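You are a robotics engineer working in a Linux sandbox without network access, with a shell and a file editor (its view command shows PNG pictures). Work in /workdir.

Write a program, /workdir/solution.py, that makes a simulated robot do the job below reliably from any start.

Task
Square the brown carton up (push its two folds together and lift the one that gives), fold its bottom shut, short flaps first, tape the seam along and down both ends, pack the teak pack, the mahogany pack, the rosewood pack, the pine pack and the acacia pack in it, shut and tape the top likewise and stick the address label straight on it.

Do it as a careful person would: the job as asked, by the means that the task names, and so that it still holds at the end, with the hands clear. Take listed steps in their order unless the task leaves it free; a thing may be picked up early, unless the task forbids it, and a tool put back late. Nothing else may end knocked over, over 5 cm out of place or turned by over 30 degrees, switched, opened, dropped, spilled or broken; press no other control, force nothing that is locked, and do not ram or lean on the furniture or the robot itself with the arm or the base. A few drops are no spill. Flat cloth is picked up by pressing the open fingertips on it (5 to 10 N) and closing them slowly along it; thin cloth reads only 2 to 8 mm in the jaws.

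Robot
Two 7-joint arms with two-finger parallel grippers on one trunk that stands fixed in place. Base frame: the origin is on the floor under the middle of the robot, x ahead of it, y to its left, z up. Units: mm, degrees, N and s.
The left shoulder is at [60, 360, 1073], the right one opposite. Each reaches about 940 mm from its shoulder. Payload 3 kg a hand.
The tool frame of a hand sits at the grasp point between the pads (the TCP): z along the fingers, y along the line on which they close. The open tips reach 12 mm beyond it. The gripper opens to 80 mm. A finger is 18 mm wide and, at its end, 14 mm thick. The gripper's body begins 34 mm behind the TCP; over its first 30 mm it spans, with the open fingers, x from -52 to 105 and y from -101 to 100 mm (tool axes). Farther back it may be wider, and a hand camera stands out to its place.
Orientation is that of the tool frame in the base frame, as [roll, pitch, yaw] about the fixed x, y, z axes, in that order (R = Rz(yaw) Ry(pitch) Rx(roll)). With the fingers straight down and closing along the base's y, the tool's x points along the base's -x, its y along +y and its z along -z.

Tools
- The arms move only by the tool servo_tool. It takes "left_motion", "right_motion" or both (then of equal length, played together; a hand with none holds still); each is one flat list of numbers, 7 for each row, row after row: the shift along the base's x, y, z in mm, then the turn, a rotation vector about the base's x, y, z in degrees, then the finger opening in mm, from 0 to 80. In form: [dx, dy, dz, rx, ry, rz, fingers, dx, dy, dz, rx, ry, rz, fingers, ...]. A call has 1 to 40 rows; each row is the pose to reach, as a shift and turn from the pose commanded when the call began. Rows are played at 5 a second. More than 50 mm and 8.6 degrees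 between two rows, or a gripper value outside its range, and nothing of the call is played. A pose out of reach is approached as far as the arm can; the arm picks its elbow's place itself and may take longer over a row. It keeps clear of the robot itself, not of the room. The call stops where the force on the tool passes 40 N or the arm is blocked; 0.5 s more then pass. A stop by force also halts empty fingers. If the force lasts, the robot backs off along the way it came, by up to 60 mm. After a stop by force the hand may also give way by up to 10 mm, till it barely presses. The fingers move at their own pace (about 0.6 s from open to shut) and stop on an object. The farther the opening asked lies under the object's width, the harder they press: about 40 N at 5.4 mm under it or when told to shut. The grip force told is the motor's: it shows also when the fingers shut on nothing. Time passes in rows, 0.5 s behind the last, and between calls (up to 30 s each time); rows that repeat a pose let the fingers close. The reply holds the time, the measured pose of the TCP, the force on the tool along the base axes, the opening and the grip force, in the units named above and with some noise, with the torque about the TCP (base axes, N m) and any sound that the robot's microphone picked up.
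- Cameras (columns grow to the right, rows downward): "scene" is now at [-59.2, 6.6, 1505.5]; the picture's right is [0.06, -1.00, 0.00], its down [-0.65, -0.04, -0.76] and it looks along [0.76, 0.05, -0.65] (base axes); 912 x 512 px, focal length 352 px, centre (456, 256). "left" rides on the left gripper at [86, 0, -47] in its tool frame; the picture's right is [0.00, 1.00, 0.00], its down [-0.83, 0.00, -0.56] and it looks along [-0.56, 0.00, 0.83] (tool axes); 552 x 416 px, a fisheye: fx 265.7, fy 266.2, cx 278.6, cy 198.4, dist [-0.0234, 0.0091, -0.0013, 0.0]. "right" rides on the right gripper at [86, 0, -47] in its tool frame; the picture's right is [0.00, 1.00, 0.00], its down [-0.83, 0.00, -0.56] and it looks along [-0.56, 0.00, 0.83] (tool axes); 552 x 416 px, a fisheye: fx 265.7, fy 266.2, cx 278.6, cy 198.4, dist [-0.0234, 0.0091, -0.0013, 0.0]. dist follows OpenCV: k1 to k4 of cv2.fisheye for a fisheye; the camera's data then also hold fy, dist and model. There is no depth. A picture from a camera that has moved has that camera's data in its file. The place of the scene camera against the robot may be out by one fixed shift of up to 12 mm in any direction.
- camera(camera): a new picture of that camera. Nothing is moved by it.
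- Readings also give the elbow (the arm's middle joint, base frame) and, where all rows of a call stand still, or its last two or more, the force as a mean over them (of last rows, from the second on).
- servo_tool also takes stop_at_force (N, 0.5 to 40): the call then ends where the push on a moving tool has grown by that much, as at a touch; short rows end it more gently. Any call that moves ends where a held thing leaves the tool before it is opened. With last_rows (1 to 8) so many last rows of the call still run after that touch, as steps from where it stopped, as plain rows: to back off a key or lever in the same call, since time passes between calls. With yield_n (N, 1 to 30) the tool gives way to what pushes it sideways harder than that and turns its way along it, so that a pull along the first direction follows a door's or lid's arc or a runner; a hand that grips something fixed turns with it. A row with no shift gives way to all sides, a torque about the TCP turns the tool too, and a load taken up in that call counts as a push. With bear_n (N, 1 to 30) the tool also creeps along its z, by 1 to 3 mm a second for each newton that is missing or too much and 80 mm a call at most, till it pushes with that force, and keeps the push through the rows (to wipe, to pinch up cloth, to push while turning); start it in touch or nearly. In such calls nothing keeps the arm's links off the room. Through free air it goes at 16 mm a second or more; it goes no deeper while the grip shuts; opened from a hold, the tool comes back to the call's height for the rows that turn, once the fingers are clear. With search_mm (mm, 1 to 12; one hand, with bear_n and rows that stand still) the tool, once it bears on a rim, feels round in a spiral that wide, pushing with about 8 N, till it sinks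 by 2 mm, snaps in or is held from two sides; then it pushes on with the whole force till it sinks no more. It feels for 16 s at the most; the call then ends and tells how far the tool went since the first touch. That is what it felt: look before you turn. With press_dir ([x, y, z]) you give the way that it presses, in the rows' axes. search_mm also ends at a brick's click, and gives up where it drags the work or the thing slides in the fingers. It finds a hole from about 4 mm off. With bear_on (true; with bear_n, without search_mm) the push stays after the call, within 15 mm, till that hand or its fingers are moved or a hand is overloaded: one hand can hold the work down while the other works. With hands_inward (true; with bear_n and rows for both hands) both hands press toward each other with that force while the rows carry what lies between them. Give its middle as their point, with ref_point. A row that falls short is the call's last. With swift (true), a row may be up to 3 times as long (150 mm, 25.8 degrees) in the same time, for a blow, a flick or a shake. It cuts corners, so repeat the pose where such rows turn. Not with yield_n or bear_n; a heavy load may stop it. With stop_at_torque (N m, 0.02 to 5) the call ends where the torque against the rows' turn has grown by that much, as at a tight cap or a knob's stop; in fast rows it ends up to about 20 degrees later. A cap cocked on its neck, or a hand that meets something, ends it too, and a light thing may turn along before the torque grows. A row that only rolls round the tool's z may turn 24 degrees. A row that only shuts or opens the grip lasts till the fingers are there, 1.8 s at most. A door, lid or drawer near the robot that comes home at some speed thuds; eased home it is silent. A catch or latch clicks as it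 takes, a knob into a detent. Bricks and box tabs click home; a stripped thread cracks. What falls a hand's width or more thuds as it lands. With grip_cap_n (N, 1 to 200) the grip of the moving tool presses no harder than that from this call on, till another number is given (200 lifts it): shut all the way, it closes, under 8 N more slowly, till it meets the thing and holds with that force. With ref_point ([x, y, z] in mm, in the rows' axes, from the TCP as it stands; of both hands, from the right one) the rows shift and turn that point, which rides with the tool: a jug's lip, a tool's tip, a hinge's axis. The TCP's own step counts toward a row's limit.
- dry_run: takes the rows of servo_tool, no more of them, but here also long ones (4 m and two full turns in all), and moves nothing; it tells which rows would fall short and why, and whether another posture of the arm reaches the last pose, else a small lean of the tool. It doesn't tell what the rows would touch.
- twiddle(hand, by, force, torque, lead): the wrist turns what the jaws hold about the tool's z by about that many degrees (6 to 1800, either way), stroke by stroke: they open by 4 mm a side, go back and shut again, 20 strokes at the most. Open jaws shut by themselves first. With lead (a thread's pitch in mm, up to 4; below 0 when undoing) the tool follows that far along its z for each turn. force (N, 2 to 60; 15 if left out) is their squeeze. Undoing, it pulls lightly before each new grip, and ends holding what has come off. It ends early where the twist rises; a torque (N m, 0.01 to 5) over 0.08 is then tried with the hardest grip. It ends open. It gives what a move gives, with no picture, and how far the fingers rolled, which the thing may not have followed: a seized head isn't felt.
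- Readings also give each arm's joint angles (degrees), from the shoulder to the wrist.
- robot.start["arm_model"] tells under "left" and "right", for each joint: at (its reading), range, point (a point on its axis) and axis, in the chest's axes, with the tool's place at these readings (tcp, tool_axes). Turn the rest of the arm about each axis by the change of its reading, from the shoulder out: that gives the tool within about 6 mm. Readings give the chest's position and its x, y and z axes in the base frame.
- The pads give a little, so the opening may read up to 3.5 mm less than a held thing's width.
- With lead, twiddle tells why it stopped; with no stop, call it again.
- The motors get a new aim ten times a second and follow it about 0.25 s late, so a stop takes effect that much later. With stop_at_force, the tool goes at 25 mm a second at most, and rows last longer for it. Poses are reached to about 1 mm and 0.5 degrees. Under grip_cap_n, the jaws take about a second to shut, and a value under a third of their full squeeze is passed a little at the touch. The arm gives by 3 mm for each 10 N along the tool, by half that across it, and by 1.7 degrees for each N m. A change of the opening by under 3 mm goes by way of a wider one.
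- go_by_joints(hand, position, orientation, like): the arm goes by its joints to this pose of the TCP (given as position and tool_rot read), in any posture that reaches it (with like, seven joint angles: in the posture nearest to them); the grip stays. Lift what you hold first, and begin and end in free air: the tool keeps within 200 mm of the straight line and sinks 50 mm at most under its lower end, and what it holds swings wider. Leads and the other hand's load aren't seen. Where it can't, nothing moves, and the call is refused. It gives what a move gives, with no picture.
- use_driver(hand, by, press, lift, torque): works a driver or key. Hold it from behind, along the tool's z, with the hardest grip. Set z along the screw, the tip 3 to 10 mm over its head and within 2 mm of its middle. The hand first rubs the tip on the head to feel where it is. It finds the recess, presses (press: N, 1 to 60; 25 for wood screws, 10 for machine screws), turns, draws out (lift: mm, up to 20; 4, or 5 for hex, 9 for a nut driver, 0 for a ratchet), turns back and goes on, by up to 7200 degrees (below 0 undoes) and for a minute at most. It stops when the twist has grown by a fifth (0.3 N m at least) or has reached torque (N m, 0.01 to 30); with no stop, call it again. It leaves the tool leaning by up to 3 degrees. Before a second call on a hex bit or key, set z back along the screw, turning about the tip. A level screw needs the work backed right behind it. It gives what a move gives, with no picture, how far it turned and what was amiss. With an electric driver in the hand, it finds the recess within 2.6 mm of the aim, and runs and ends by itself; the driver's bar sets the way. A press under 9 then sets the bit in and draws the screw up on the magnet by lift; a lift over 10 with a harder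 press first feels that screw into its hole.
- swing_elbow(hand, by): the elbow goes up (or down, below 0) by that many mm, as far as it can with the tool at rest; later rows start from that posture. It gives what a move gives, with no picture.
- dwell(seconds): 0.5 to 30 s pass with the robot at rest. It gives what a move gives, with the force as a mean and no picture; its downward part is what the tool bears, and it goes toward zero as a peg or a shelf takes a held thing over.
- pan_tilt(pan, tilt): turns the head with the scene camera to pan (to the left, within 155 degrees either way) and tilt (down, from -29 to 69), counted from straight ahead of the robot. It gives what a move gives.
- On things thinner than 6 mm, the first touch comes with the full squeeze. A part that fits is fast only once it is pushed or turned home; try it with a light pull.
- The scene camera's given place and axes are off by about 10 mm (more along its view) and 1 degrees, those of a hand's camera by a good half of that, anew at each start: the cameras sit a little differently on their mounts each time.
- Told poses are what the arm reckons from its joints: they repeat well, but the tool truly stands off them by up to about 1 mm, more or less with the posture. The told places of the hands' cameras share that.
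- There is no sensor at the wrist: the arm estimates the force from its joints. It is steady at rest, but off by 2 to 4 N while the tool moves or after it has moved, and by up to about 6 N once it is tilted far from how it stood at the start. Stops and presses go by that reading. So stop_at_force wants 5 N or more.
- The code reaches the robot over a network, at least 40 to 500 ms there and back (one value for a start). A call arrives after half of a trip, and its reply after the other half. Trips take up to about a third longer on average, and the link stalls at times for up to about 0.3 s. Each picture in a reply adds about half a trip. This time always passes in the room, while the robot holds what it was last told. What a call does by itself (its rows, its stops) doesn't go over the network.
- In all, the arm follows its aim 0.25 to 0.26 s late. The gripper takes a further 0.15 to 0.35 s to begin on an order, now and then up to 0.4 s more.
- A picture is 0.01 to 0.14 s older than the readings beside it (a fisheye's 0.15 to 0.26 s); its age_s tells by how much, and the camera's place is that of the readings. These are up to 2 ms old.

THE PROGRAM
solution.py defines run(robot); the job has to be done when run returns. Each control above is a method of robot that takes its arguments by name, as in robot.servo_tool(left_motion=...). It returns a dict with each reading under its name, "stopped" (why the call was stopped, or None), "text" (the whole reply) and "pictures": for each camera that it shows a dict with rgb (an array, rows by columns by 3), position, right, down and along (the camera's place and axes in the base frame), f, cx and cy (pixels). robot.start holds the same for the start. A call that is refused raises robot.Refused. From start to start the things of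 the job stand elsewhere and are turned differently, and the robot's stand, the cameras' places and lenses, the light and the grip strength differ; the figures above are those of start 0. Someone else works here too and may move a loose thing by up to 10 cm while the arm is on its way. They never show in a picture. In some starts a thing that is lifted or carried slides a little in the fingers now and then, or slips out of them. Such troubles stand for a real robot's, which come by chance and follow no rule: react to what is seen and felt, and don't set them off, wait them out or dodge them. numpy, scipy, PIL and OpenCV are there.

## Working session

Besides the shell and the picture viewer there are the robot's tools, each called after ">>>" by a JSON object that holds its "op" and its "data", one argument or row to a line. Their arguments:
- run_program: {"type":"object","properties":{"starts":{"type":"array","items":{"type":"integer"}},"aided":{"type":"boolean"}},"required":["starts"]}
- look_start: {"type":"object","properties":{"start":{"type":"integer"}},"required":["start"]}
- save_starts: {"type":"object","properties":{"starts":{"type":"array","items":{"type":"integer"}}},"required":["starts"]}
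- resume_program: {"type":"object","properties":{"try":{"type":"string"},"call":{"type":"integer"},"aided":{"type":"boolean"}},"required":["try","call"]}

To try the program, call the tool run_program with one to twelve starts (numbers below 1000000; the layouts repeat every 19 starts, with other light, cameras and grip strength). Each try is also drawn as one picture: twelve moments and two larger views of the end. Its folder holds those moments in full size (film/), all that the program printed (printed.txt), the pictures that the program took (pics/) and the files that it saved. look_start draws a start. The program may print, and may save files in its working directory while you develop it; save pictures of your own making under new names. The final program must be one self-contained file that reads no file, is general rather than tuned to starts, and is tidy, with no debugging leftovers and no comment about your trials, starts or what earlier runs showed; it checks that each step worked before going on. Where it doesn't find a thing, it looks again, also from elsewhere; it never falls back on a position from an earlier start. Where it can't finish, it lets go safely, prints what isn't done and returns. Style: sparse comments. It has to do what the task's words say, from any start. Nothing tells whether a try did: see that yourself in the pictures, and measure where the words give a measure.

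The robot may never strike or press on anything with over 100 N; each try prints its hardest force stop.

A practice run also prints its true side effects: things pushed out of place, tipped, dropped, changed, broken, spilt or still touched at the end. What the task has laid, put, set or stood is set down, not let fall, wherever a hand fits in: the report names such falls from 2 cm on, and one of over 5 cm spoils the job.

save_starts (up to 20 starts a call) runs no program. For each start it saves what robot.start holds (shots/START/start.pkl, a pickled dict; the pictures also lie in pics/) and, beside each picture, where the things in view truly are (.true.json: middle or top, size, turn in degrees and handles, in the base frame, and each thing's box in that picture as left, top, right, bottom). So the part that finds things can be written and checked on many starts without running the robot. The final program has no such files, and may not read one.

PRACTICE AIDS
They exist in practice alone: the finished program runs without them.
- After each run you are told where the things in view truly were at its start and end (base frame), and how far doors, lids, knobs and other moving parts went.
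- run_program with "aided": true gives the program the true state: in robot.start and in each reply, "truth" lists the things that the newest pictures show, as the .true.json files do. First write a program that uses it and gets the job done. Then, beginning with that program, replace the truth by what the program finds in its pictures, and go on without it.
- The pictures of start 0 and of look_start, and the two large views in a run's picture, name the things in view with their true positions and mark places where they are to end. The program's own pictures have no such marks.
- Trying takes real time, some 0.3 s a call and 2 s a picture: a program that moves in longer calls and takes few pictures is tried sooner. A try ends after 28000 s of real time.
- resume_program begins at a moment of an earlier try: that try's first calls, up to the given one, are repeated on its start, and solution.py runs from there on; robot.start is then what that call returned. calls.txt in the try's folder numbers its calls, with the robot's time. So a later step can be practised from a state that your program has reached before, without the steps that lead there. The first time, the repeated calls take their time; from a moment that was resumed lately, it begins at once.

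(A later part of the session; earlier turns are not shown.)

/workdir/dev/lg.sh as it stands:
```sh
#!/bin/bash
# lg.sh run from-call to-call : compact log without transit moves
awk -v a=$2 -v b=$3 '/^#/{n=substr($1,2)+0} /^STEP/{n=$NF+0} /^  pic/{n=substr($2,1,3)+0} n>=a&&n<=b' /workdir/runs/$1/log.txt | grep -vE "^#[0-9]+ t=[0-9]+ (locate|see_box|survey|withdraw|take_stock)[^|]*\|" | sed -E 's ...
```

```bash
cd /workdir/dev
grep -a "^#\(16[0-9]\|17[0-2]\) \|!!" ../runs/071_start486/log.txt | head -16 | cut -c1-330; echo; grep -a "^#\(72[6-9]\|73[0-3]\) \|!!" ../runs/071_start491/log.txt | head -12 | cut -c1-330
```

```text
#160 t=296 tape:1139 | r [ 650. -319.  859.] g[-0.3 -0.3 -0.7] F[ 0. -1. -4.] 21.8/44 q[ 22  23 -15 130  23   8 -15]
#162 t=300 tape:1140 | l [ 581.  -76. 1058.] g[ 0.3 -0.  -0.3] F[ 1. -1.  1.] 80.0/0 q[ 49  14  -6 109 -40  38  75]
  !! a pose is out of reach ['left hand out of reach, approached as far as the arm can: row 2 (row 2: the arm would meet the other arm; short by 14.0 mm and 0.0 degrees)']
#164 t=302 tape:1140 | l [ 581.  -76. 1027.] g[0. 0. 0.] F[ 0. -1.  1.] 80.0/0 q[ 49  16  -7 110 -42  35  78]
#165 t=303 tape:1149 | r [ 649. -319.  875.] g[-0.7  0.2  0.1] F[-0. -1. -2.] 21.8/44 q[ 23  21 -17 130  21  10 -13]
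#166 t=304 tape:1150 | l [ 581.  -75. 1058.] g[-0.2  0.7  0. ] F[ 1. -1. -1.] 80.0/0 q[ 49  14  -6 109 -40  38  75]
#167 t=306 tape:1151 | r [ 710. -452.  819.] g[-0.4 -0.4 -0.3] F[-0. -0. -2.] 21.8/44 q[  0  35  -6 114  28  12 -32]
#168 t=308 put_gun:1014<tape:1152 | r [ 710. -451.  785.] g[-0.3  0.4  0.1] F[-0. -0. -2.] 21.8/44 q[ -1  40  -4 112  29   9 -34]
#169 t=310 put_gun:1016<tape:1152 | r [ 710. -452.  770.] g[-0.6 -0.3 -0.4] F[-1.  0. -2.] 21.8/44 q[ -2  42  -3 112  29   8 -34]
#170 t=311 put_gun:1017<tape:1152 | r [ 710. -452.  770.] g[-0.5 -0.4  0.1] F[ 0. -1.  2.] 49.9/0 q[ -2  42  -3 111  29   8 -34]
#171 t=312 put_gun:1019<tape:1152 | r [ 710. -452.  830.] g[-0.7 -0.  -0.1] F[-1. -1.  2.] 49.9/0 q[  2  34  -8 115  29  13 -33]
#172 t=313 withdraw:627 | l [ 581.  -75. 1058.] g[-0.3  0.6  0. ] F[1. 0. 0.] 80.0/0 q[ 49  14  -6 109 -40  38  75]
  !! a pose is out of reach ['left hand out of reach, approached as far as the arm can: row 5 (row 5: the arm would meet the other arm; short by 4.0 mm and 0.0 degrees)']
  !! a pose is out of reach ['left hand out of reach, approached as far as the arm can: row 1 (row 1: the arm would meet the other arm; short by 3.0 mm and 0.0 degrees)']
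  !! a pose is out of reach ['left hand out of reach, approached as far as the arm can: row 2 (row 2: the arm would meet the other arm; short by 17.0 mm and 0.0 degrees)']
  !! a pose is out of reach ['left hand out of reach, approached as far as the arm can: row 4 (row 4: the arm would meet the other arm; short by 4.0 mm and 0.0 degrees)']

  !! a pose is out of reach ['left hand out of reach, approached as far as the arm can: row 2 (row 2: the arm would meet the other arm; short by 22.0 mm and 0.0 degrees)']
#726 t=1167 tape:1149 | r [ 650. -271.  874.] g[-0.3  0.2 -1.3] F[-2.  0. -3.] 22.0/23 q[ 36  23 -25 129  11  12  12]
#727 t=1168 tape:1150 | l [582. -29. 974.] g[-0.6  0.5  0.3] F[ 1. -0.  0.] 80.0/0 q[ 56  17 -18 118 -45  25  83]
#728 t=1170 tape:1151 | r [ 706. -356.  819.] g[ 0.3 -0.1  0.4] F[-1. -1. -2.] 22.0/23 q[ 16  35 -14 117  18   9  -1]
#729 t=1171 put_gun:1014<tape:1152 | r [ 705. -356.  784.] g[-0.2  0.4 -0.6] F[ 0.  0. -2.] 22.0/23 q[ 14  39 -11 116  19   6  -2]
#730 t=1173 put_gun:1016<tape:1152 | r [ 706. -356.  770.] g[0.1 0.5 0. ] F[-2. -0. -1.] 22.0/23 q[ 13  41 -10 115  19   5  -2]
#731 t=1175 put_gun:1017<tape:1152 | r [ 706. -356.  770.] g[0.1 0.5 0.3] F[ 2. -0.  3.] 50.0/0 q[ 13  41 -10 115  19   5  -2]
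#732 t=1176 put_gun:1019<tape:1152 | r [ 705. -356.  829.] g[-0.4 -0.  -1.2] F[ 1. -1.  0.] 50.0/0 q[ 17  33 -14 118  17  10   0]
#733 t=1178 withdraw:627 | l [ 582.  -29. 1031.] g[-0.7  0.   0.7] F[ 1.  0. -1.] 80.0/0 q[ 55  11 -16 117 -41  31  76]
```

```bash
cd /workdir/dev; for r in 477 489; do ./lg.sh 071_start$r 137 158 200 | grep -v "see_carton\|withdraw\|find box" | cut -c1-150; echo; done; python3 gp.py $(cd ../runs; ls -d 071_*) | cut -c1-130
```

```text
 pic 137r locate:681 back B 47.4; back T 0.6; front B 47.4; in [675.0, 1.0, 921.0] -176.0; left B 91.9; right B 91.7
 find tape gun/lying x1 score 0.90 fit 0.94 [748.7 -260.6] 3.2 err [0.7 0.4] 0.2
#138 t=260 slide_gun:983 | r [710 -264 950] g[0.4 -0.4 -0.3] F[-1 -1 -1] 79.7/0
#139 t=262 slide_gun:983 | r [783 -249 950] g[-0.5 0 -0.5] F[1 -2 1] 36.2/0
#141 t=263 slide_gun:983 | r [784 -249 867] g[-0.1 -0.3 0.7] F[-1 0 -2] 36.2/0
#142 t=265 slide_gun:984 | r [784 -249 815] g[0.1 0.4 0.2] F[-1 -1 -1] 36.2/0
#143 t=267 bear:1086 | r [784 -249 806] g[0.5 -0.1 4.1] F[-3 -1 6] 36.2/0
 !! stopped in row 3 (right hand): the force on the tool passed its limit at 40 N (the readings are from after the stop); the commanded pose is now th
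#144 t=268 slide_gun:986 | r [786 -248 806] g[0 0 0] F[-2 0 1] 36.5/0
TROUBLE Trouble('stopped in row 3 (right hand): the force on the tool passed its limit at 40 N (the readings are from after the stop); the commanded p
STEP tape (True,) call 150

 pic 138r locate:681 back B 47.2; front B 47.3; in [676.0, -18.0, 921.0] -176.0; left B 92.2; right B 91.2
 find tape gun/lying x1 score 0.92 fit 0.93 [780.7 -407.2] 0.2 err [-1.3 -0.2] 0.2
#139 t=264 slide_gun:983 | r [742 -407 949] g[-0.5 0.3 -0.6] F[2 -2 -1] 80.0/0
#140 t=265 slide_gun:983 | r [815 -397 949] g[-0.2 0.3 -0.6] F[1 -1 -1] 35.9/0
#142 t=267 slide_gun:983 | r [816 -398 867] g[0.3 0.1 0 ] F[0 -1 -1] 35.9/0
#143 t=268 slide_gun:984 | r [815 -398 816] g[-0.6 0.1 0.3] F[-1 -2 1] 35.9/0
#144 t=270 bear:1086 | r [816 -398 807] g[0.4 0.1 4 ] F[-1 -1 6] 35.8/0
 !! stopped in row 3 (right hand): the force on the tool passed its limit at 40 N (the readings are from after the stop); the commanded pose is now th
#145 t=271 slide_gun:986 | r [818 -393 807] g[0 0 0] F[-0 -1 1] 35.9/0
TROUBLE Trouble('stopped in row 3 (right hand): the force on the tool passed its limit at 40 N (the readings are from after the stop); the commanded p
STEP tape (True,) call 151

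475 429 forced rosewood [702.  13. 975.] (440, [702.0, 14.0, 761.0], -6.0, 0, [747.0, 775.0])
475 508 forced pine [740.  84. 975.] (519, [740.0, 4.0, 795.0], 88.0, 104, [745.0, 845.0])
477 207 REAL gun [ 725. -253.  819.] None
477 303 REAL gun [ 645.  -31. 1151.] (333, [951.0, -175.0, 789.0], 163.0, 90, [676.0, 903.0])
477 692 REAL acacia [625. 455. 815.] (705, [637.0, 455.0, 754.0], 86.0, 0, [740.0, 768.0])
477 831 forced gun [ 654. -210.  961.] (843, [739.0, -142.0, 767.0], -2.0, 176, [727.0, 808.0])
477 980 REAL gun [ 724. -251.  838.] (994, [733.0, -254.0, 769.0], -8.0, 0, [740.0, 798.0])
480 364 forced teak [612. 252. 975.] (376, [614.0, 255.0, 754.0], -74.0, 0, [740.0, 768.0])
480 523 REAL pine [829. 352. 975.] (535, [746.0, 424.0, 754.0], -78.0, 180, [740.0, 768.0])
480 696 forced gun [ 657. -197. 1048.] (709, [802.0, -145.0, 769.0], -167.0, 0, [740.0, 798.0])
480 769 forced gun [ 763.  -12. 1050.] (783, [656.0, -73.0, 931.0], 154.0, 90, [775.0, 1088.0])
481 243 REAL gun [ 650. -270.  860.] (263, [759.0, -360.0, 767.0], 24.0, 176, [727.0, 808.0])
481 453 forced teak [618. 193. 975.] (465, [620.0, 190.0, 754.0], 116.0, 0, [740.0, 768.0])
481 533 forced mahogany [701. 220. 975.] (544, [699.0, 207.0, 754.0], -18.0, 0, [740.0, 768.0])
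481 899 forced gun [ 644.  -23. 1058.] None
481 899 REAL gun [ 647.  -46. 1070.] None
484 379 forced teak [678. 278. 975.] (390, [731.0, 300.0, 763.0], 169.0, 90, [740.0, 786.0])
484 543 forced rosewood [745.  74. 975.] (554, [742.0, 75.0, 942.0], -47.0, 4, [924.0, 959.0])
485 413 forced mahogany [691.   6. 975.] (424, [690.0, 7.0, 758.0], 180.0, 0, [744.0, 772.0])
485 710 forced gun [ 657. -211. 1009.] (723, [726.0, -140.0, 820.0], -65.0, 90, [690.0, 949.0])
487 397 REAL mahogany [795. 278. 814.] (410, [795.0, 278.0, 754.0], -109.0, 0, [740.0, 768.0])
487 440 forced mahogany [697.   1. 975.] (451, [696.0, 2.0, 760.0], -9.0, 5, [744.0, 777.0])
487 516 forced rosewood [766. 178. 975.] (527, [759.0, 165.0, 754.0], 16.0, 0, [740.0, 768.0])
487 762 forced gun [ 658. -213. 1005.] (780, [813.0, -170.0, 767.0], -112.0, 176, [727.0, 808.0])
488 413 forced mahogany [690. 116. 975.] (424, [687.0, 116.0, 758.0], 1.0, 0, [744.0, 772.0])
489 280 forced gun [ 641.  -22. 1142.] (300, [872.0, -161.0, 793.0], 178.0, 90, [690.0, 896.0])
489 280 REAL gun [ 653. -225. 1024.] (300, [872.0, -161.0, 793.0], 178.0, 90, [690.0, 896.0])Traceback (most recent call last):
  File "/workdir/dev/gp.py", line 13, in <module>
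    wood=[x for x in L[:i] if x.startswith('STEP')][-1].split("'")[1]
         ~~~~~~~~~~~~~~~~~~~~~~~~~~~~~~~~~~~~~~~~~~~~~~~~~~~~~~~~~^^^
IndexError: list index out of range
```

```bash
cd /workdir; ls; ls dev; wc -l dev/p*.py
```

```text
__pycache__
dev
pics
runs
shots
solution.py
start0
a.txt
aid.py
b.txt
box.py
c1.py
cards.pkl
cmp.py
dbg.py
drop.py
e1.py
e10.py
e11.py
e12.py
e13.py
e14.py
e15.py
e16.py
e17.py
e18.py
e19.py
e2.py
e20.py
e21.py
e22.py
e23.py
e3.py
e4.py
e5.py
e6.py
e7.py
e8.py
e9.py
ed.py
edit1.py
f1.py
f2.py
f3.py
f4.py
f5.py
f6.py
f7.py
g1.py
g2.py
gp.py
gun.py
job.py
kin.py
last.sh
last2.sh
layouts.pkl
lg.sh
lib0.py
lib1.py
mc.py
mk.sh
mk2.sh
mkr.py
mock.py
mont.py
off.py
p1.b2
p1.b5
p1.bak
p1.py
p2.b2
p2.b3
p2.b4
p2.b5
p2.b6
p2.bak
p2.py
p3.b2
p3.b3
p3.b4
p3.b5
p3.b6
p3.bak
p3.py
p3.r062
pp.sh
s1.txt
s2.txt
scan.py
scan2.py
see.py
sim.py
sq.py
study.py
t1.py
t10.py
t11.py
t12.py
t13.py
t14.py
t15.py
t16.py
t2.py
t20.py
t21.py
t22.py
t3.py
t4.py
t5.py
t6.py
t7.py
t8.py
t9.py
tools.py
v1.py
v10.py
v11.py
v12.py
v13.py
v14.py
v2.py
v3.py
v4.py
v5.py
v6.py
v7.py
v8.py
v9.py
w1.py
w2.py
w3.py
x1.py
x2.py
x3.py
  218 dev/p1.py
  245 dev/p2.py
 1066 dev/p3.py
 1529 total
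```

```bash
cd /workdir/dev; cat p1.py
```

```text
"""Squares a flat carton, tapes its bottom shut, packs five packs, tapes the top shut and labels it."""
import collections
import contextlib
import functools
import itertools

import cv2
import numpy as np
from scipy.optimize import least_squares
from scipy.spatial.transform import Rotation as Rot

X, Y, Z = np.eye(3)
FLAT = X + Y
HANDS = ('left', 'right')
TABLE = 740.
lerp = np.interp
norm = np.linalg.norm


class Trouble(Exception):
    pass


class OutOfReach(Trouble):
    pass


def expect(holds, otherwise):
    if not holds:
        raise Trouble(otherwise)


# Geometry. A pose is (place, axes, finger opening).

def A(*v): return np.array(v, float)
def sin(d): return np.sin(np.radians(d))
def cos(d): return np.cos(np.radians(d))
def unit(v): return v / norm(v)
def rot(axis, deg): return Rot.from_rotvec(unit(axis) * np.radians(deg)).as_matrix()
def angle(Ra, Rb): return np.degrees(Rot.from_matrix(Rb @ Ra.T).magnitude())
def heading(yaw): return A(cos(yaw), sin(yaw), 0)
def bearing(v): return np.degrees(np.arctan2(v[1], v[0]))
def wrap(a, period=360): return (a + period / 2) % period - period / 2
def ramp(v, lo, hi): return np.clip((v - lo) / (hi - lo), 0, 1)
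def shifted(pose, d): return (pose[0] + d, *pose[1:])
def up(pose, h): return shifted(pose, Z * h)
def at_height(pose, z): return up(pose, max(0, z - pose[0][2]))
def turned(pose, c, Q, d=0): return c + d + Q @ (pose[0] - c), Q @ pose[1], pose[2]
def plane(o, u, v, us, vs): return o + np.asarray(us)[None, :, None] * u + np.asarray(vs)[:, None, None] * v


def frame(z, x):
    z = unit(z)
    x = unit(x - z * (x @ z))
    return np.column_stack([x, np.cross(z, x), z])


DOWN = frame(-Z, -X)


def swing_twist(R):
    k = np.cross(-Z, R[:, 2])
    swing = k / (norm(k) + 1e-12) * np.arccos(np.clip(-R[2, 2], -1, 1))
    T = DOWN.T @ Rot.from_rotvec(-swing).as_matrix() @ R
    return swing, bearing(T[:, 0])


def patch(at, yaw, half, shift=(0, 0), radius=0):
    """A rectangle on the table, grown by a radius."""
    Q = np.array([[cos(yaw), -sin(yaw)], [sin(yaw), cos(yaw)]])
    return at[:2] + Q @ shift, Q, A(*half), radius


def room(these, those):
    """The least gap between two sets of rectangles."""
    gaps = [1e3]
    for (p, P, h, a), (q, Q, k, b) in itertools.product(these, those):
        C = np.abs(P.T @ Q)
        gaps.append(max(*(np.abs((q - p) @ P) - h - C @ k), *(np.abs((q - p) @ Q) - k - C.T @ h)) - a - b)
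    return min(gaps)


# The robot

SAFE = 1080.
PARK = {'left': (A(430, 470, 1100), DOWN, 80), 'right': (A(430, -470, 1100), DOWN, 80)}


class Bot:
    def __init__(self, robot):
        self.robot, self.last = robot, dict(robot.start)
        self.aim = {h: (self.pos(h), self.ori(h), 80) for h in HANDS}
        self.shoulder = {h: self.last['chest position'] + A(*self.last['arm_model'][h]['point'][0]) @ np.array(self.last['chest axes'])
                         for h in HANDS}
        self.sounds, self.pictures = [], {}
        self.mount, self.card = {}, {}
        self.stopped = set()

    def pos(self, h): return A(*self.last[h + '_position'])
    def ori(self, h): return Rot.from_euler('xyz', self.last[h + '_tool_rot'], degrees=True).as_matrix()
    def gap(self, h): return self.last[h + '_finger_gap']
    def holds(self, h): return self.aim[h][2] == 0 and self.gap(h) > 10
    def span(self, h, p): return norm((p - self.shoulder[h])[:2])

    def nearer(self, h, p, span):
        return p - unit((p - self.shoulder[h]) * FLAT) * max(0, self.span(h, p) - span)

    def give(self, h):
        """How far the hand is pushed off its aim: about 1.8 N for each mm."""
        return self.pos(h) - self.aim[h][0]

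    def rest(self, h):
        self.aim[h] = self.pos(h), self.ori(h), self.aim[h][2]

    def take(self, reply):
        self.last.update(reply)
        for line in reply['text'].split('\n'):
            if line.startswith('heard:'):
                self.sounds += line[6:].replace(',', ' ').split()
        return reply

    def roll(self, h, pose):
        """The last joint's angle at a pose, with the elbow up."""
        p, R = pose[:2]
        z, S = R[:, 2], self.shoulder[h]
        fore = unit(p - S - 100 * Z)
        for _ in range(3):
            side = unit(fore - z * (fore @ z))
            to = p - 207 * z - 88 * side - S
            d = unit(to)
            a = np.degrees(np.arccos(np.clip((to @ to + 393 ** 2 - 327 ** 2) / (786 * norm(to)), -1, 1))) - 12
            fore = d * cos(a) - unit(Z - d * d[2]) * sin(a)
        return wrap(bearing(side @ R * A(-1, 1, 1)) * (1 if h == 'right' else -1) + 45) - 45

    def between(self, h, a, b):
        """Poses from a to b as a function of 0..1, the wrist rolling the way its range allows; and the turn's size."""
        size = angle(a[1], b[1])
        if size < 40:
            v = Rot.from_matrix(b[1] @ a[1].T).as_rotvec()
            return lambda t: (a[0] + (b[0] - a[0]) * t, Rot.from_rotvec(v * t).as_matrix() @ a[1], b[2]), size
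        (sa, ta), (sb, tb) = swing_twist(a[1]), swing_twist(b[1])
        roll = (self.roll(h, b) - self.roll(h, a)) * (1 if h == 'right' else -1)
        twist = roll + wrap(tb - ta - roll)

        def at(t):
            return a[0] + (b[0] - a[0]) * t, Rot.from_rotvec(sa + (sb - sa) * t).as_matrix() @ DOWN @ rot(Z, ta + twist * t), b[2]
        return at, 12 * max(angle(at(i / 12)[1], at((i + 1) / 12)[1]) for i in range(12))

    def go(self, left=None, right=None, step=45., turn=8.2, hold=0, **options):
        """Takes each hand through its list of poses; what a pose leaves out stays as it is."""
        ways = {h: w if isinstance(w, list) else [w] for h, w in zip(HANDS, (left, right)) if w is not None}
        now = {h: self.aim[h] for h in ways}
        rows = {h: [] for h in ways}
        for k in range(max(map(len, ways.values()))):
            legs, n = {}, 1
            for h, w in ways.items():
                to = tuple(c if v is None else v for v, c in zip((*w[min(k, len(w) - 1)], None, None), now[h]))
                legs[h], size = self.between(h, now[h], to)
                n = max(n, int(np.ceil(max(norm(to[0] - now[h][0]) / step, size / turn) - 1e-6)))
                now[h] = to
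            for h in ways:
                rows[h] += [legs[h]((i + 1) / n) for i in range(n)]
        self.play({h: r + r[-1:] * hold for h, r in rows.items()}, **options)

    def play(self, rows, **options):
        self.pictures = {}
        for i in range(0, len(next(iter(rows.values()))), 40):
            motion = {}
            for h, r in rows.items():
                p0, R0, _ = self.aim[h]
                motion[h + '_motion'] = [float(v) for p, R, g in r[i:i + 40]
                                         for v in (*(p - p0), *Rot.from_matrix(R @ R0.T).as_rotvec(degrees=True), g)]
            reply = self.take(self.robot.servo_tool(**motion, **options))
            self.aim.update({h: r[i:i + 40][-1] for h, r in rows.items()})
            if reply['stopped'] or 'as far as the arm can' in reply['text']:
                for h in HANDS if reply['stopped'] else rows:
                    self.rest(h)
                    self.stopped.add(h)
                raise Trouble(reply['stopped']) if reply['stopped'] else OutOfReach('a pose is out of reach')

    def mv(self, h, *way, **options):
        self.go(**{h: list(way)}, **options)

    def both(self, pairs, **options):
        self.go(*map(list, zip(*pairs)), **options)

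    def grip(self, h, opening, hold=1):
        self.mv(h, (None, None, opening), hold=hold)

    def elbows_up(self, hands):
        for h in hands:
            with contextlib.suppress(self.robot.Refused):
                self.take(self.robot.swing_elbow(hand=h, by=300))

    def reach(self, z, **poses):
        """Brings hands up to a height, across with the elbows up, and down to their poses."""
        if any(self.aim[h][0][2] < z - 5 for h in poses):
            with contextlib.suppress(OutOfReach):
                self.go(**{h: at_height(self.aim[h], z) for h in poses})
        self.elbows_up([h for h, p in poses.items() if angle(self.aim[h][1], p[1]) > 60])
        self.go(**{h: at_height(p, z) for h, p in poses.items()})
        self.elbows_up(poses)
        for h in self.stopped & set(poses):  # After a stop, only free air shows what the robot takes for its aim.
            self.rest(h)
            self.stopped.remove(h)
        if any(p[0][2] < z for p in poses.values()):
            self.go(**poses)

    def park(self, *hands):
        poses = {h: PARK[h] for h in hands or HANDS if norm(self.aim[h][0] - PARK[h][0]) > 5}
        if poses:
            self.reach(1030, **poses)

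    def shoot(self, camera):
        if camera not in self.pictures:
            picture = self.take(self.robot.camera(camera=camera))['pictures'][camera]
            self.pictures[camera] = Cam(picture, self.mount.get(camera, np.zeros(6)), self.card.get(camera))
        return self.pictures[camera]
```

```bash
cd /workdir/dev; cat p2.py
```

```text
# Seeing

SAG = 1.5


class Cam:
    """A picture with its camera; fix corrects the mount in its own axes (mm, degrees), card is the carton's colour in it."""

    def __init__(self, pic, fix=np.zeros(6), card=None):
        self.pic, self.rgb, self.card = pic, pic['rgb'], card
        R = np.column_stack([pic['right'], pic['down'], pic['along']])
        self.eye = pic['position'] + R @ fix[:3] - Z * SAG
        self.R = R @ Rot.from_rotvec(fix[3:], degrees=True).as_matrix()
        self.f, self.c = A(pic['f'], pic.get('fy', pic['f'])), A(pic['cx'], pic['cy'])
        self.dist = pic['dist'] if pic.get('model') == 'fisheye' else None

    def clear(self):
        """Where the picture isn't taken up by the lens's rim or the open fingers."""
        h, w = self.rgb.shape[:2]
        u, v = np.meshgrid(np.arange(w) - self.c[0], np.arange(h) - self.c[1])
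        return (np.hypot(u, v) < 268) & (v < 170) & ((v < 78) | (np.abs(u) < 45) | (np.abs(u) > 215)) | (self.dist is None)

    def tint(self):
        """Log brightness, red over green and green over blue, all against the carton's."""
        r, g, b = np.moveaxis(np.log((cv2.GaussianBlur(self.rgb.astype(np.float32), (0, 0), .6) + 8) / (self.card + 8)), 2, 0)
        return (r + g + b) / 3, r - g, g - b

    def like(self, colour):
        return COLOURS[colour](*self.tint)

    def bend(self, t):
        return t * np.polyval([*self.dist[::-1], 1], t * t)

    def px(self, P):
        q = (P - self.eye) @ self.R
        if self.dist is None:
            return q[..., :2] / np.maximum(q[..., 2:], 1e-6) * self.f + self.c
        r = np.hypot(q[..., :1], q[..., 1:2]) + 1e-9
        return q[..., :2] / r * self.bend(np.arctan2(r, q[..., 2:])) * self.f + self.c

    def on(self, uv, z):
        m = (uv - self.c) / self.f
        r = np.hypot(m[..., :1], m[..., 1:]) + 1e-9
        t = np.arctan(r) if self.dist is None else r
        for _ in range(0 if self.dist is None else 5):
            t = t + r - self.bend(t)
        ray = np.concatenate([m / r * np.sin(t), np.cos(t)], -1) @ self.R.T
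        return self.eye + ray * (z - self.eye[2]) / ray[..., 2:]

    def at(self, image, P):
        """The image's values at these points of the room; NaN where they are out of view."""
        uv = self.px(P).astype(np.float32)
        uv = uv.reshape(-1, *uv.shape[-2:])
        image = np.where(self.clear if image.ndim == 2 else self.clear[..., None], image, np.nan).astype(np.float32)
        return cv2.remap(image, uv, None, cv2.INTER_LINEAR, borderValue=(np.nan,) * 4).reshape(P.shape[:-1] + image.shape[2:])


def eye_pose(eye, yaw, tilt, roll=0):
    """The hand's pose for its camera at eye; with no tilt the fingers point down and it looks 34 degrees ahead."""
    R = rot(Z, yaw) @ DOWN @ rot(X, roll) @ rot(Y, tilt)
    return eye - R @ A(86, 0, -47), R, 80


def mount_error(pics):
    """From pictures taken while the camera turned on the spot: the correction under which they agree on the table."""
    fix, level, res = np.zeros(6), TABLE + 25, 1.2
    grid = plane(A(560, pics[0]['position'][1], level), X, Y, np.arange(-20, 340, res), np.arange(-270, 270, res))
    for reach_px in (16, 5):
        cams = [Cam(p, fix) for p in pics]
        maps = [c.at(cv2.GaussianBlur(np.sqrt(c.rgb.mean(2)), (0, 0), .7), grid) for c in cams]
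        pairs, m = [], 11 + reach_px
        for i, j in itertools.combinations(range(len(pics)), 2):
            mask = cv2.erode(np.isfinite(maps[i] + maps[j]).astype(np.uint8), np.ones((2 * m + 3,) * 2), borderValue=0)
            corners = cv2.goodFeaturesToTrack(np.nan_to_num(maps[i]), 60, .01, 12, mask=mask, blockSize=7)
            found = []
            for u, v in [] if corners is None else corners[:, 0].astype(int):
                fit = cv2.matchTemplate(maps[j][v - m:v + m + 1, u - m:u + m + 1], maps[i][v - 11:v + 12, u - 11:u + 12], cv2.TM_CCOEFF_NORMED)
                _, peak, _, (a, b) = cv2.minMaxLoc(fit)
                if peak > .85 and 0 < min(a, b) and max(a, b) < 2 * reach_px:
                    near = fit[b - 1:b + 2, a - 1:a + 2].astype(float)
                    gv, gu = np.gradient(near)
                    cross = (gu[2, 1] - gu[0, 1]) / 2
                    H = np.array([[np.diff(near[1], 2)[0], cross], [cross, np.diff(near[:, 1], 2)[0]]])
                    if np.linalg.eigvalsh(H)[1] < -.01:
                        d = A(a, b) - reach_px - np.linalg.solve(H, [gu[1, 1], gv[1, 1]])
                        found.append((cams[i].px(grid[v, u]), cams[j].px(grid[v, u] + A(*d, 0) * res)))
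            if found:
                pairs.append((i, j, np.array(found)))

        def misfit(x):
            cs = [Cam(p, x) for p in pics]
            return np.concatenate([(cs[i].on(uv[:, 0], level) - cs[j].on(uv[:, 1], level))[:, :2].ravel() for i, j, uv in pairs] + [x / A(10, 10, 10, 1, 1, 1)])

        out = least_squares(misfit, fix, loss='soft_l1', f_scale=.5, x_scale=A(1, 1, 1, .1, .1, .1))
        fix = out.x
    expect(len(out.fun) > 120 and np.median(np.abs(out.fun)) < 1, "a hand camera's pictures don't agree")
    return fix


def colour_of(cams, points, share):
    """The colour at these points; share picks it by brightness."""
    seen = np.vstack([c.at(c.rgb, points).reshape(-1, 3) for c in cams])
    seen = seen[np.argsort(seen.sum(1))][:np.isfinite(seen[:, 0]).sum()]
    return np.median(seen[int(len(seen) * (share - .2)):int(len(seen) * (share + .2))], 0)


def card_by_table(cams, y):
    """A first guess at the carton's colour, from the dark table's."""
    return (colour_of(cams, plane(A(570, y, TABLE), X, Y, range(0, 320, 5), range(-450, 450, 5)), .3) + 8) * A(2.6, 2.3, 1.8) - 8


def brightened(cam, fix, card_at):
    """A picture of the carton's dim inside, with the card at these points as its measure of colour."""
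    card = colour_of([cam], card_at, .4)
    gain = np.float32(90 / card.mean())
    return Cam({**cam.pic, 'rgb': cv2.GaussianBlur(cam.rgb * gain, (0, 0), 1)}, fix, card * gain)


def hue(a0, b0, spread, least):
    return lambda l, a, b: np.exp(-((a - a0) ** 2 + (b - b0) ** 2) / (2 * spread ** 2)) * ramp(l, least - .35, least)


COLOURS = {
    'brown': lambda l, a, b: ramp(.5 * a + .87 * b, -.2, -.07) * ramp(b - a, -.4, -.2),
    'red': lambda l, a, b: ramp(a - b, .4, .75),
    'tape': lambda l, a, b: ramp(b, .05, .2) * ramp(a - b, .4, .2),
    'white': hue(-.19, -.26, .1, -.05),
    'pale': lambda l, a, b: ramp(.5 * a + .87 * b, -.08, -.2) * ramp(l, -.45, -.1),
    'teak': hue(.15, .26, .11, -.8), 'mahogany': hue(.46, .02, .14, -1), 'rosewood': hue(.19, -.38, .13, -1.2),
    'pine': hue(-.11, -.04, .06, -.1), 'acacia': hue(-.01, .05, .065, -.4),
    'dim white': lambda l, a, b: ramp(.5 * a + .87 * b, -.1, -.2) * ramp(a, .05, -.05) * ramp(l, -.1, .2),
    'dim teak': lambda l, a, b: ramp(b + .24 * l, .16, .28) * ramp(a + .14 * l, .42, .3) * ramp(b, .12, .2),
    'dim mahogany': lambda l, a, b: ramp(a + .14 * l, .25, .4) * ramp(b + .24 * l, -.35, -.2),
    'dim rosewood': lambda l, a, b: ramp(b + .24 * l, -.2, -.35),
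    **dict.fromkeys(('dim pine', 'dim acacia'), lambda l, a, b: ramp(b + .24 * l, .05, .12) * ramp(l, 0, .3) * ramp(b, .24, .14)),
}


class Part:
    """A block or disc of one colour in its thing's axes, given by sections: their heights above the table and sideways shifts."""

    def __init__(self, colour, at, size, heights, shifts=0, disc=False, solid=False):
        self.colour, self.at, self.half, self.disc = colour, A(*at), A(*size) / 2, disc
        self.sections = [A(0, shift, TABLE + z) for z, shift in np.broadcast(heights, shifts)]
        ring = [heading(t)[:2] for t in range(0, 360, 15)] if disc else itertools.product((-1, 1), repeat=2)
        self.corners = np.array([A(*(self.at + self.half * k), 0) + section for k in ring for section in self.sections + [Z * TABLE] * solid])

    def depth(self, u, v):
        """How far points lie within a section."""
        u, v = np.abs(u - self.at[0]), np.abs(v - self.at[1])
        return self.half[0] - np.hypot(u, v) if self.disc else np.minimum(self.half[0] - u, self.half[1] - v)

    def outline(self, eye):
        """Points of the outline as seen from the eye, and the edge's outward direction at each."""
        rays = self.corners - eye
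        hull = self.corners[cv2.convexHull((rays[:, :2] / rays[:, 2:]).astype(np.float32), returnPoints=False)[:, 0]]
        points, outs = [], []
        for p, q in zip(hull, np.roll(hull, -1, 0)):
            out = unit(np.cross(q - p, p - eye))
            for point in np.linspace(p, q, int(norm(q - p) / 7) + 2)[1:-1]:
                points.append(point)
                outs.append(out * np.sign(out @ (p - self.corners.mean(0))))
        return np.array(points), np.array(outs)


def search(cams, parts, at, within, yaws, res=3.):
    """The place and turn at which every part's sections best show its colour; and how well, up to 1."""
    n = int(max(norm(np.abs(p.at) + p.half) + np.abs(p.sections)[:, 1].max() for p in parts) / res) + 6
    xs, ys = (np.arange(-int(w / res) - n, int(w / res) + n + 1) * res for w in np.broadcast_to(within, 2))
    maps = [[np.dstack([c.at(c.like(p.colour), plane(A(at[0], at[1], s[2]), X, Y, xs, ys)) for c in cams]) for s in p.sections] for p in parts]

    @functools.cache
    def hull(k, shifts):
        seen = np.min([np.roll(m, shift, (1, 0)) for m, shift in zip(maps[k], shifts)], 0)
        count = np.isfinite(seen).sum(2)
        return np.where(count, np.nansum(seen, 2) / np.maximum(count, 1), .3).astype(np.float32)

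    u, v = np.meshgrid(*[np.arange(-n, n + 1) * res] * 2)
    top = (-1, None, None)
    for yaw in yaws:
        scores = []
        for k, p in enumerate(parts):
            d = p.depth(u * cos(yaw) + v * sin(yaw), v * cos(yaw) - u * sin(yaw))
            inside, ring = (d > 1) & (d < 30), (d < -1) & (d > -14)
            shifts = tuple((round(s[1] * sin(yaw) / res), round(-s[1] * cos(yaw) / res)) for s in p.sections)
            scores.append(cv2.matchTemplate(hull(k, shifts), (inside / inside.sum() - ring / ring.sum()).astype(np.float32), cv2.TM_CCORR))
        _, score, _, (i, j) = cv2.minMaxLoc((np.min(scores, 0) + np.mean(scores, 0)) / 2)
        top = max(top, (score, A(at[0] + xs[i + n], at[1] + ys[j + n], TABLE), yaw), key=lambda b: b[0])
    return top


def refine(cams, parts, at, yaw):
    """Draws the parts' outlines onto the edges in the pictures; also tells the share of the outline that fits."""
    maps = [(c, p, np.dstack([cv2.GaussianBlur(c.rgb.astype(np.float32), (0, 0), .7), c.like(p.colour)])) for c in cams for p in parts]
    for within in (9, 5, 3):
        Q, steps = rot(Z, yaw), np.arange(-2 * within - 6, 2 * within + 7) / 2
        rows, total = [], 0
        for c, p, image in maps:
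            points, outs = (v @ Q.T for v in p.outline((c.eye - at * FLAT) @ Q))
            pixel = norm(points + at * FLAT - c.eye, axis=1) / c.f[0]
            across = c.at(image, (points + at * FLAT)[:, None] + outs[:, None] * (pixel[:, None] * steps)[..., None])
            for point, out, size, line in zip(points, outs, pixel, across):
                if np.isfinite(line).all():
                    total += 1
                    slope, fall = norm(line[2:, :3] - line[:-2, :3], axis=1), line[:-12, 3] - line[12:, 3]
                    k = np.argmax(slope[5:-5] * fall)
                    if fall[k] > .35:
                        weight = np.maximum(slope[k + 3:k + 8] - slope[k + 5] / 2, 1e-6)
                        rows.append(A(*out[:2], np.cross(point, out)[2] * np.pi / 180, weight @ steps[k + 4:k + 9] / weight.sum() * size) / size)
        if len(rows) < 12:
            return at, yaw, 0.
        rows = np.array(rows)
        fit = least_squares(lambda x: np.r_[rows[:, :3] @ x - rows[:, 3], x / 10], np.zeros(3), loss='cauchy', f_scale=within / 5)
        at, yaw = at + A(*fit.x[:2], 0), yaw + fit.x[2]
    return at, yaw, (np.abs(fit.fun[:-3]) < 1.5).sum() / total


Look = collections.namedtuple('Look', 'shapes yaws least')
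Found = collections.namedtuple('Found', 'at yaw shape score')
UNLIKELY = {'propped': .1}


def find(cams, look, at, within):
    """A thing's place on the table, its turn and which of its shapes it has; or None."""
    rough = sorted(((*search(cams, parts, at, within, look.yaws), shape) for shape, parts in look.shapes.items()), key=lambda r: -r[0])
    top, found = .35, None
    for score, at, yaw, shape in rough[:3]:
        if score > max(look.least, rough[0][0] - .12):
            at, yaw, fit = refine(cams, look.shapes[shape], at, yaw)
            fit -= UNLIKELY.get(shape, 0)
            if fit > top:
                top, found = fit, Found(at, yaw, shape, score)
    return found


def find_any(cams, looks, at, within):
    return next(filter(None, (find(cams, look, at, within) for look in looks)), None)


def best(finds):
    return max(filter(None, finds), key=lambda found: found.score, default=None)
```

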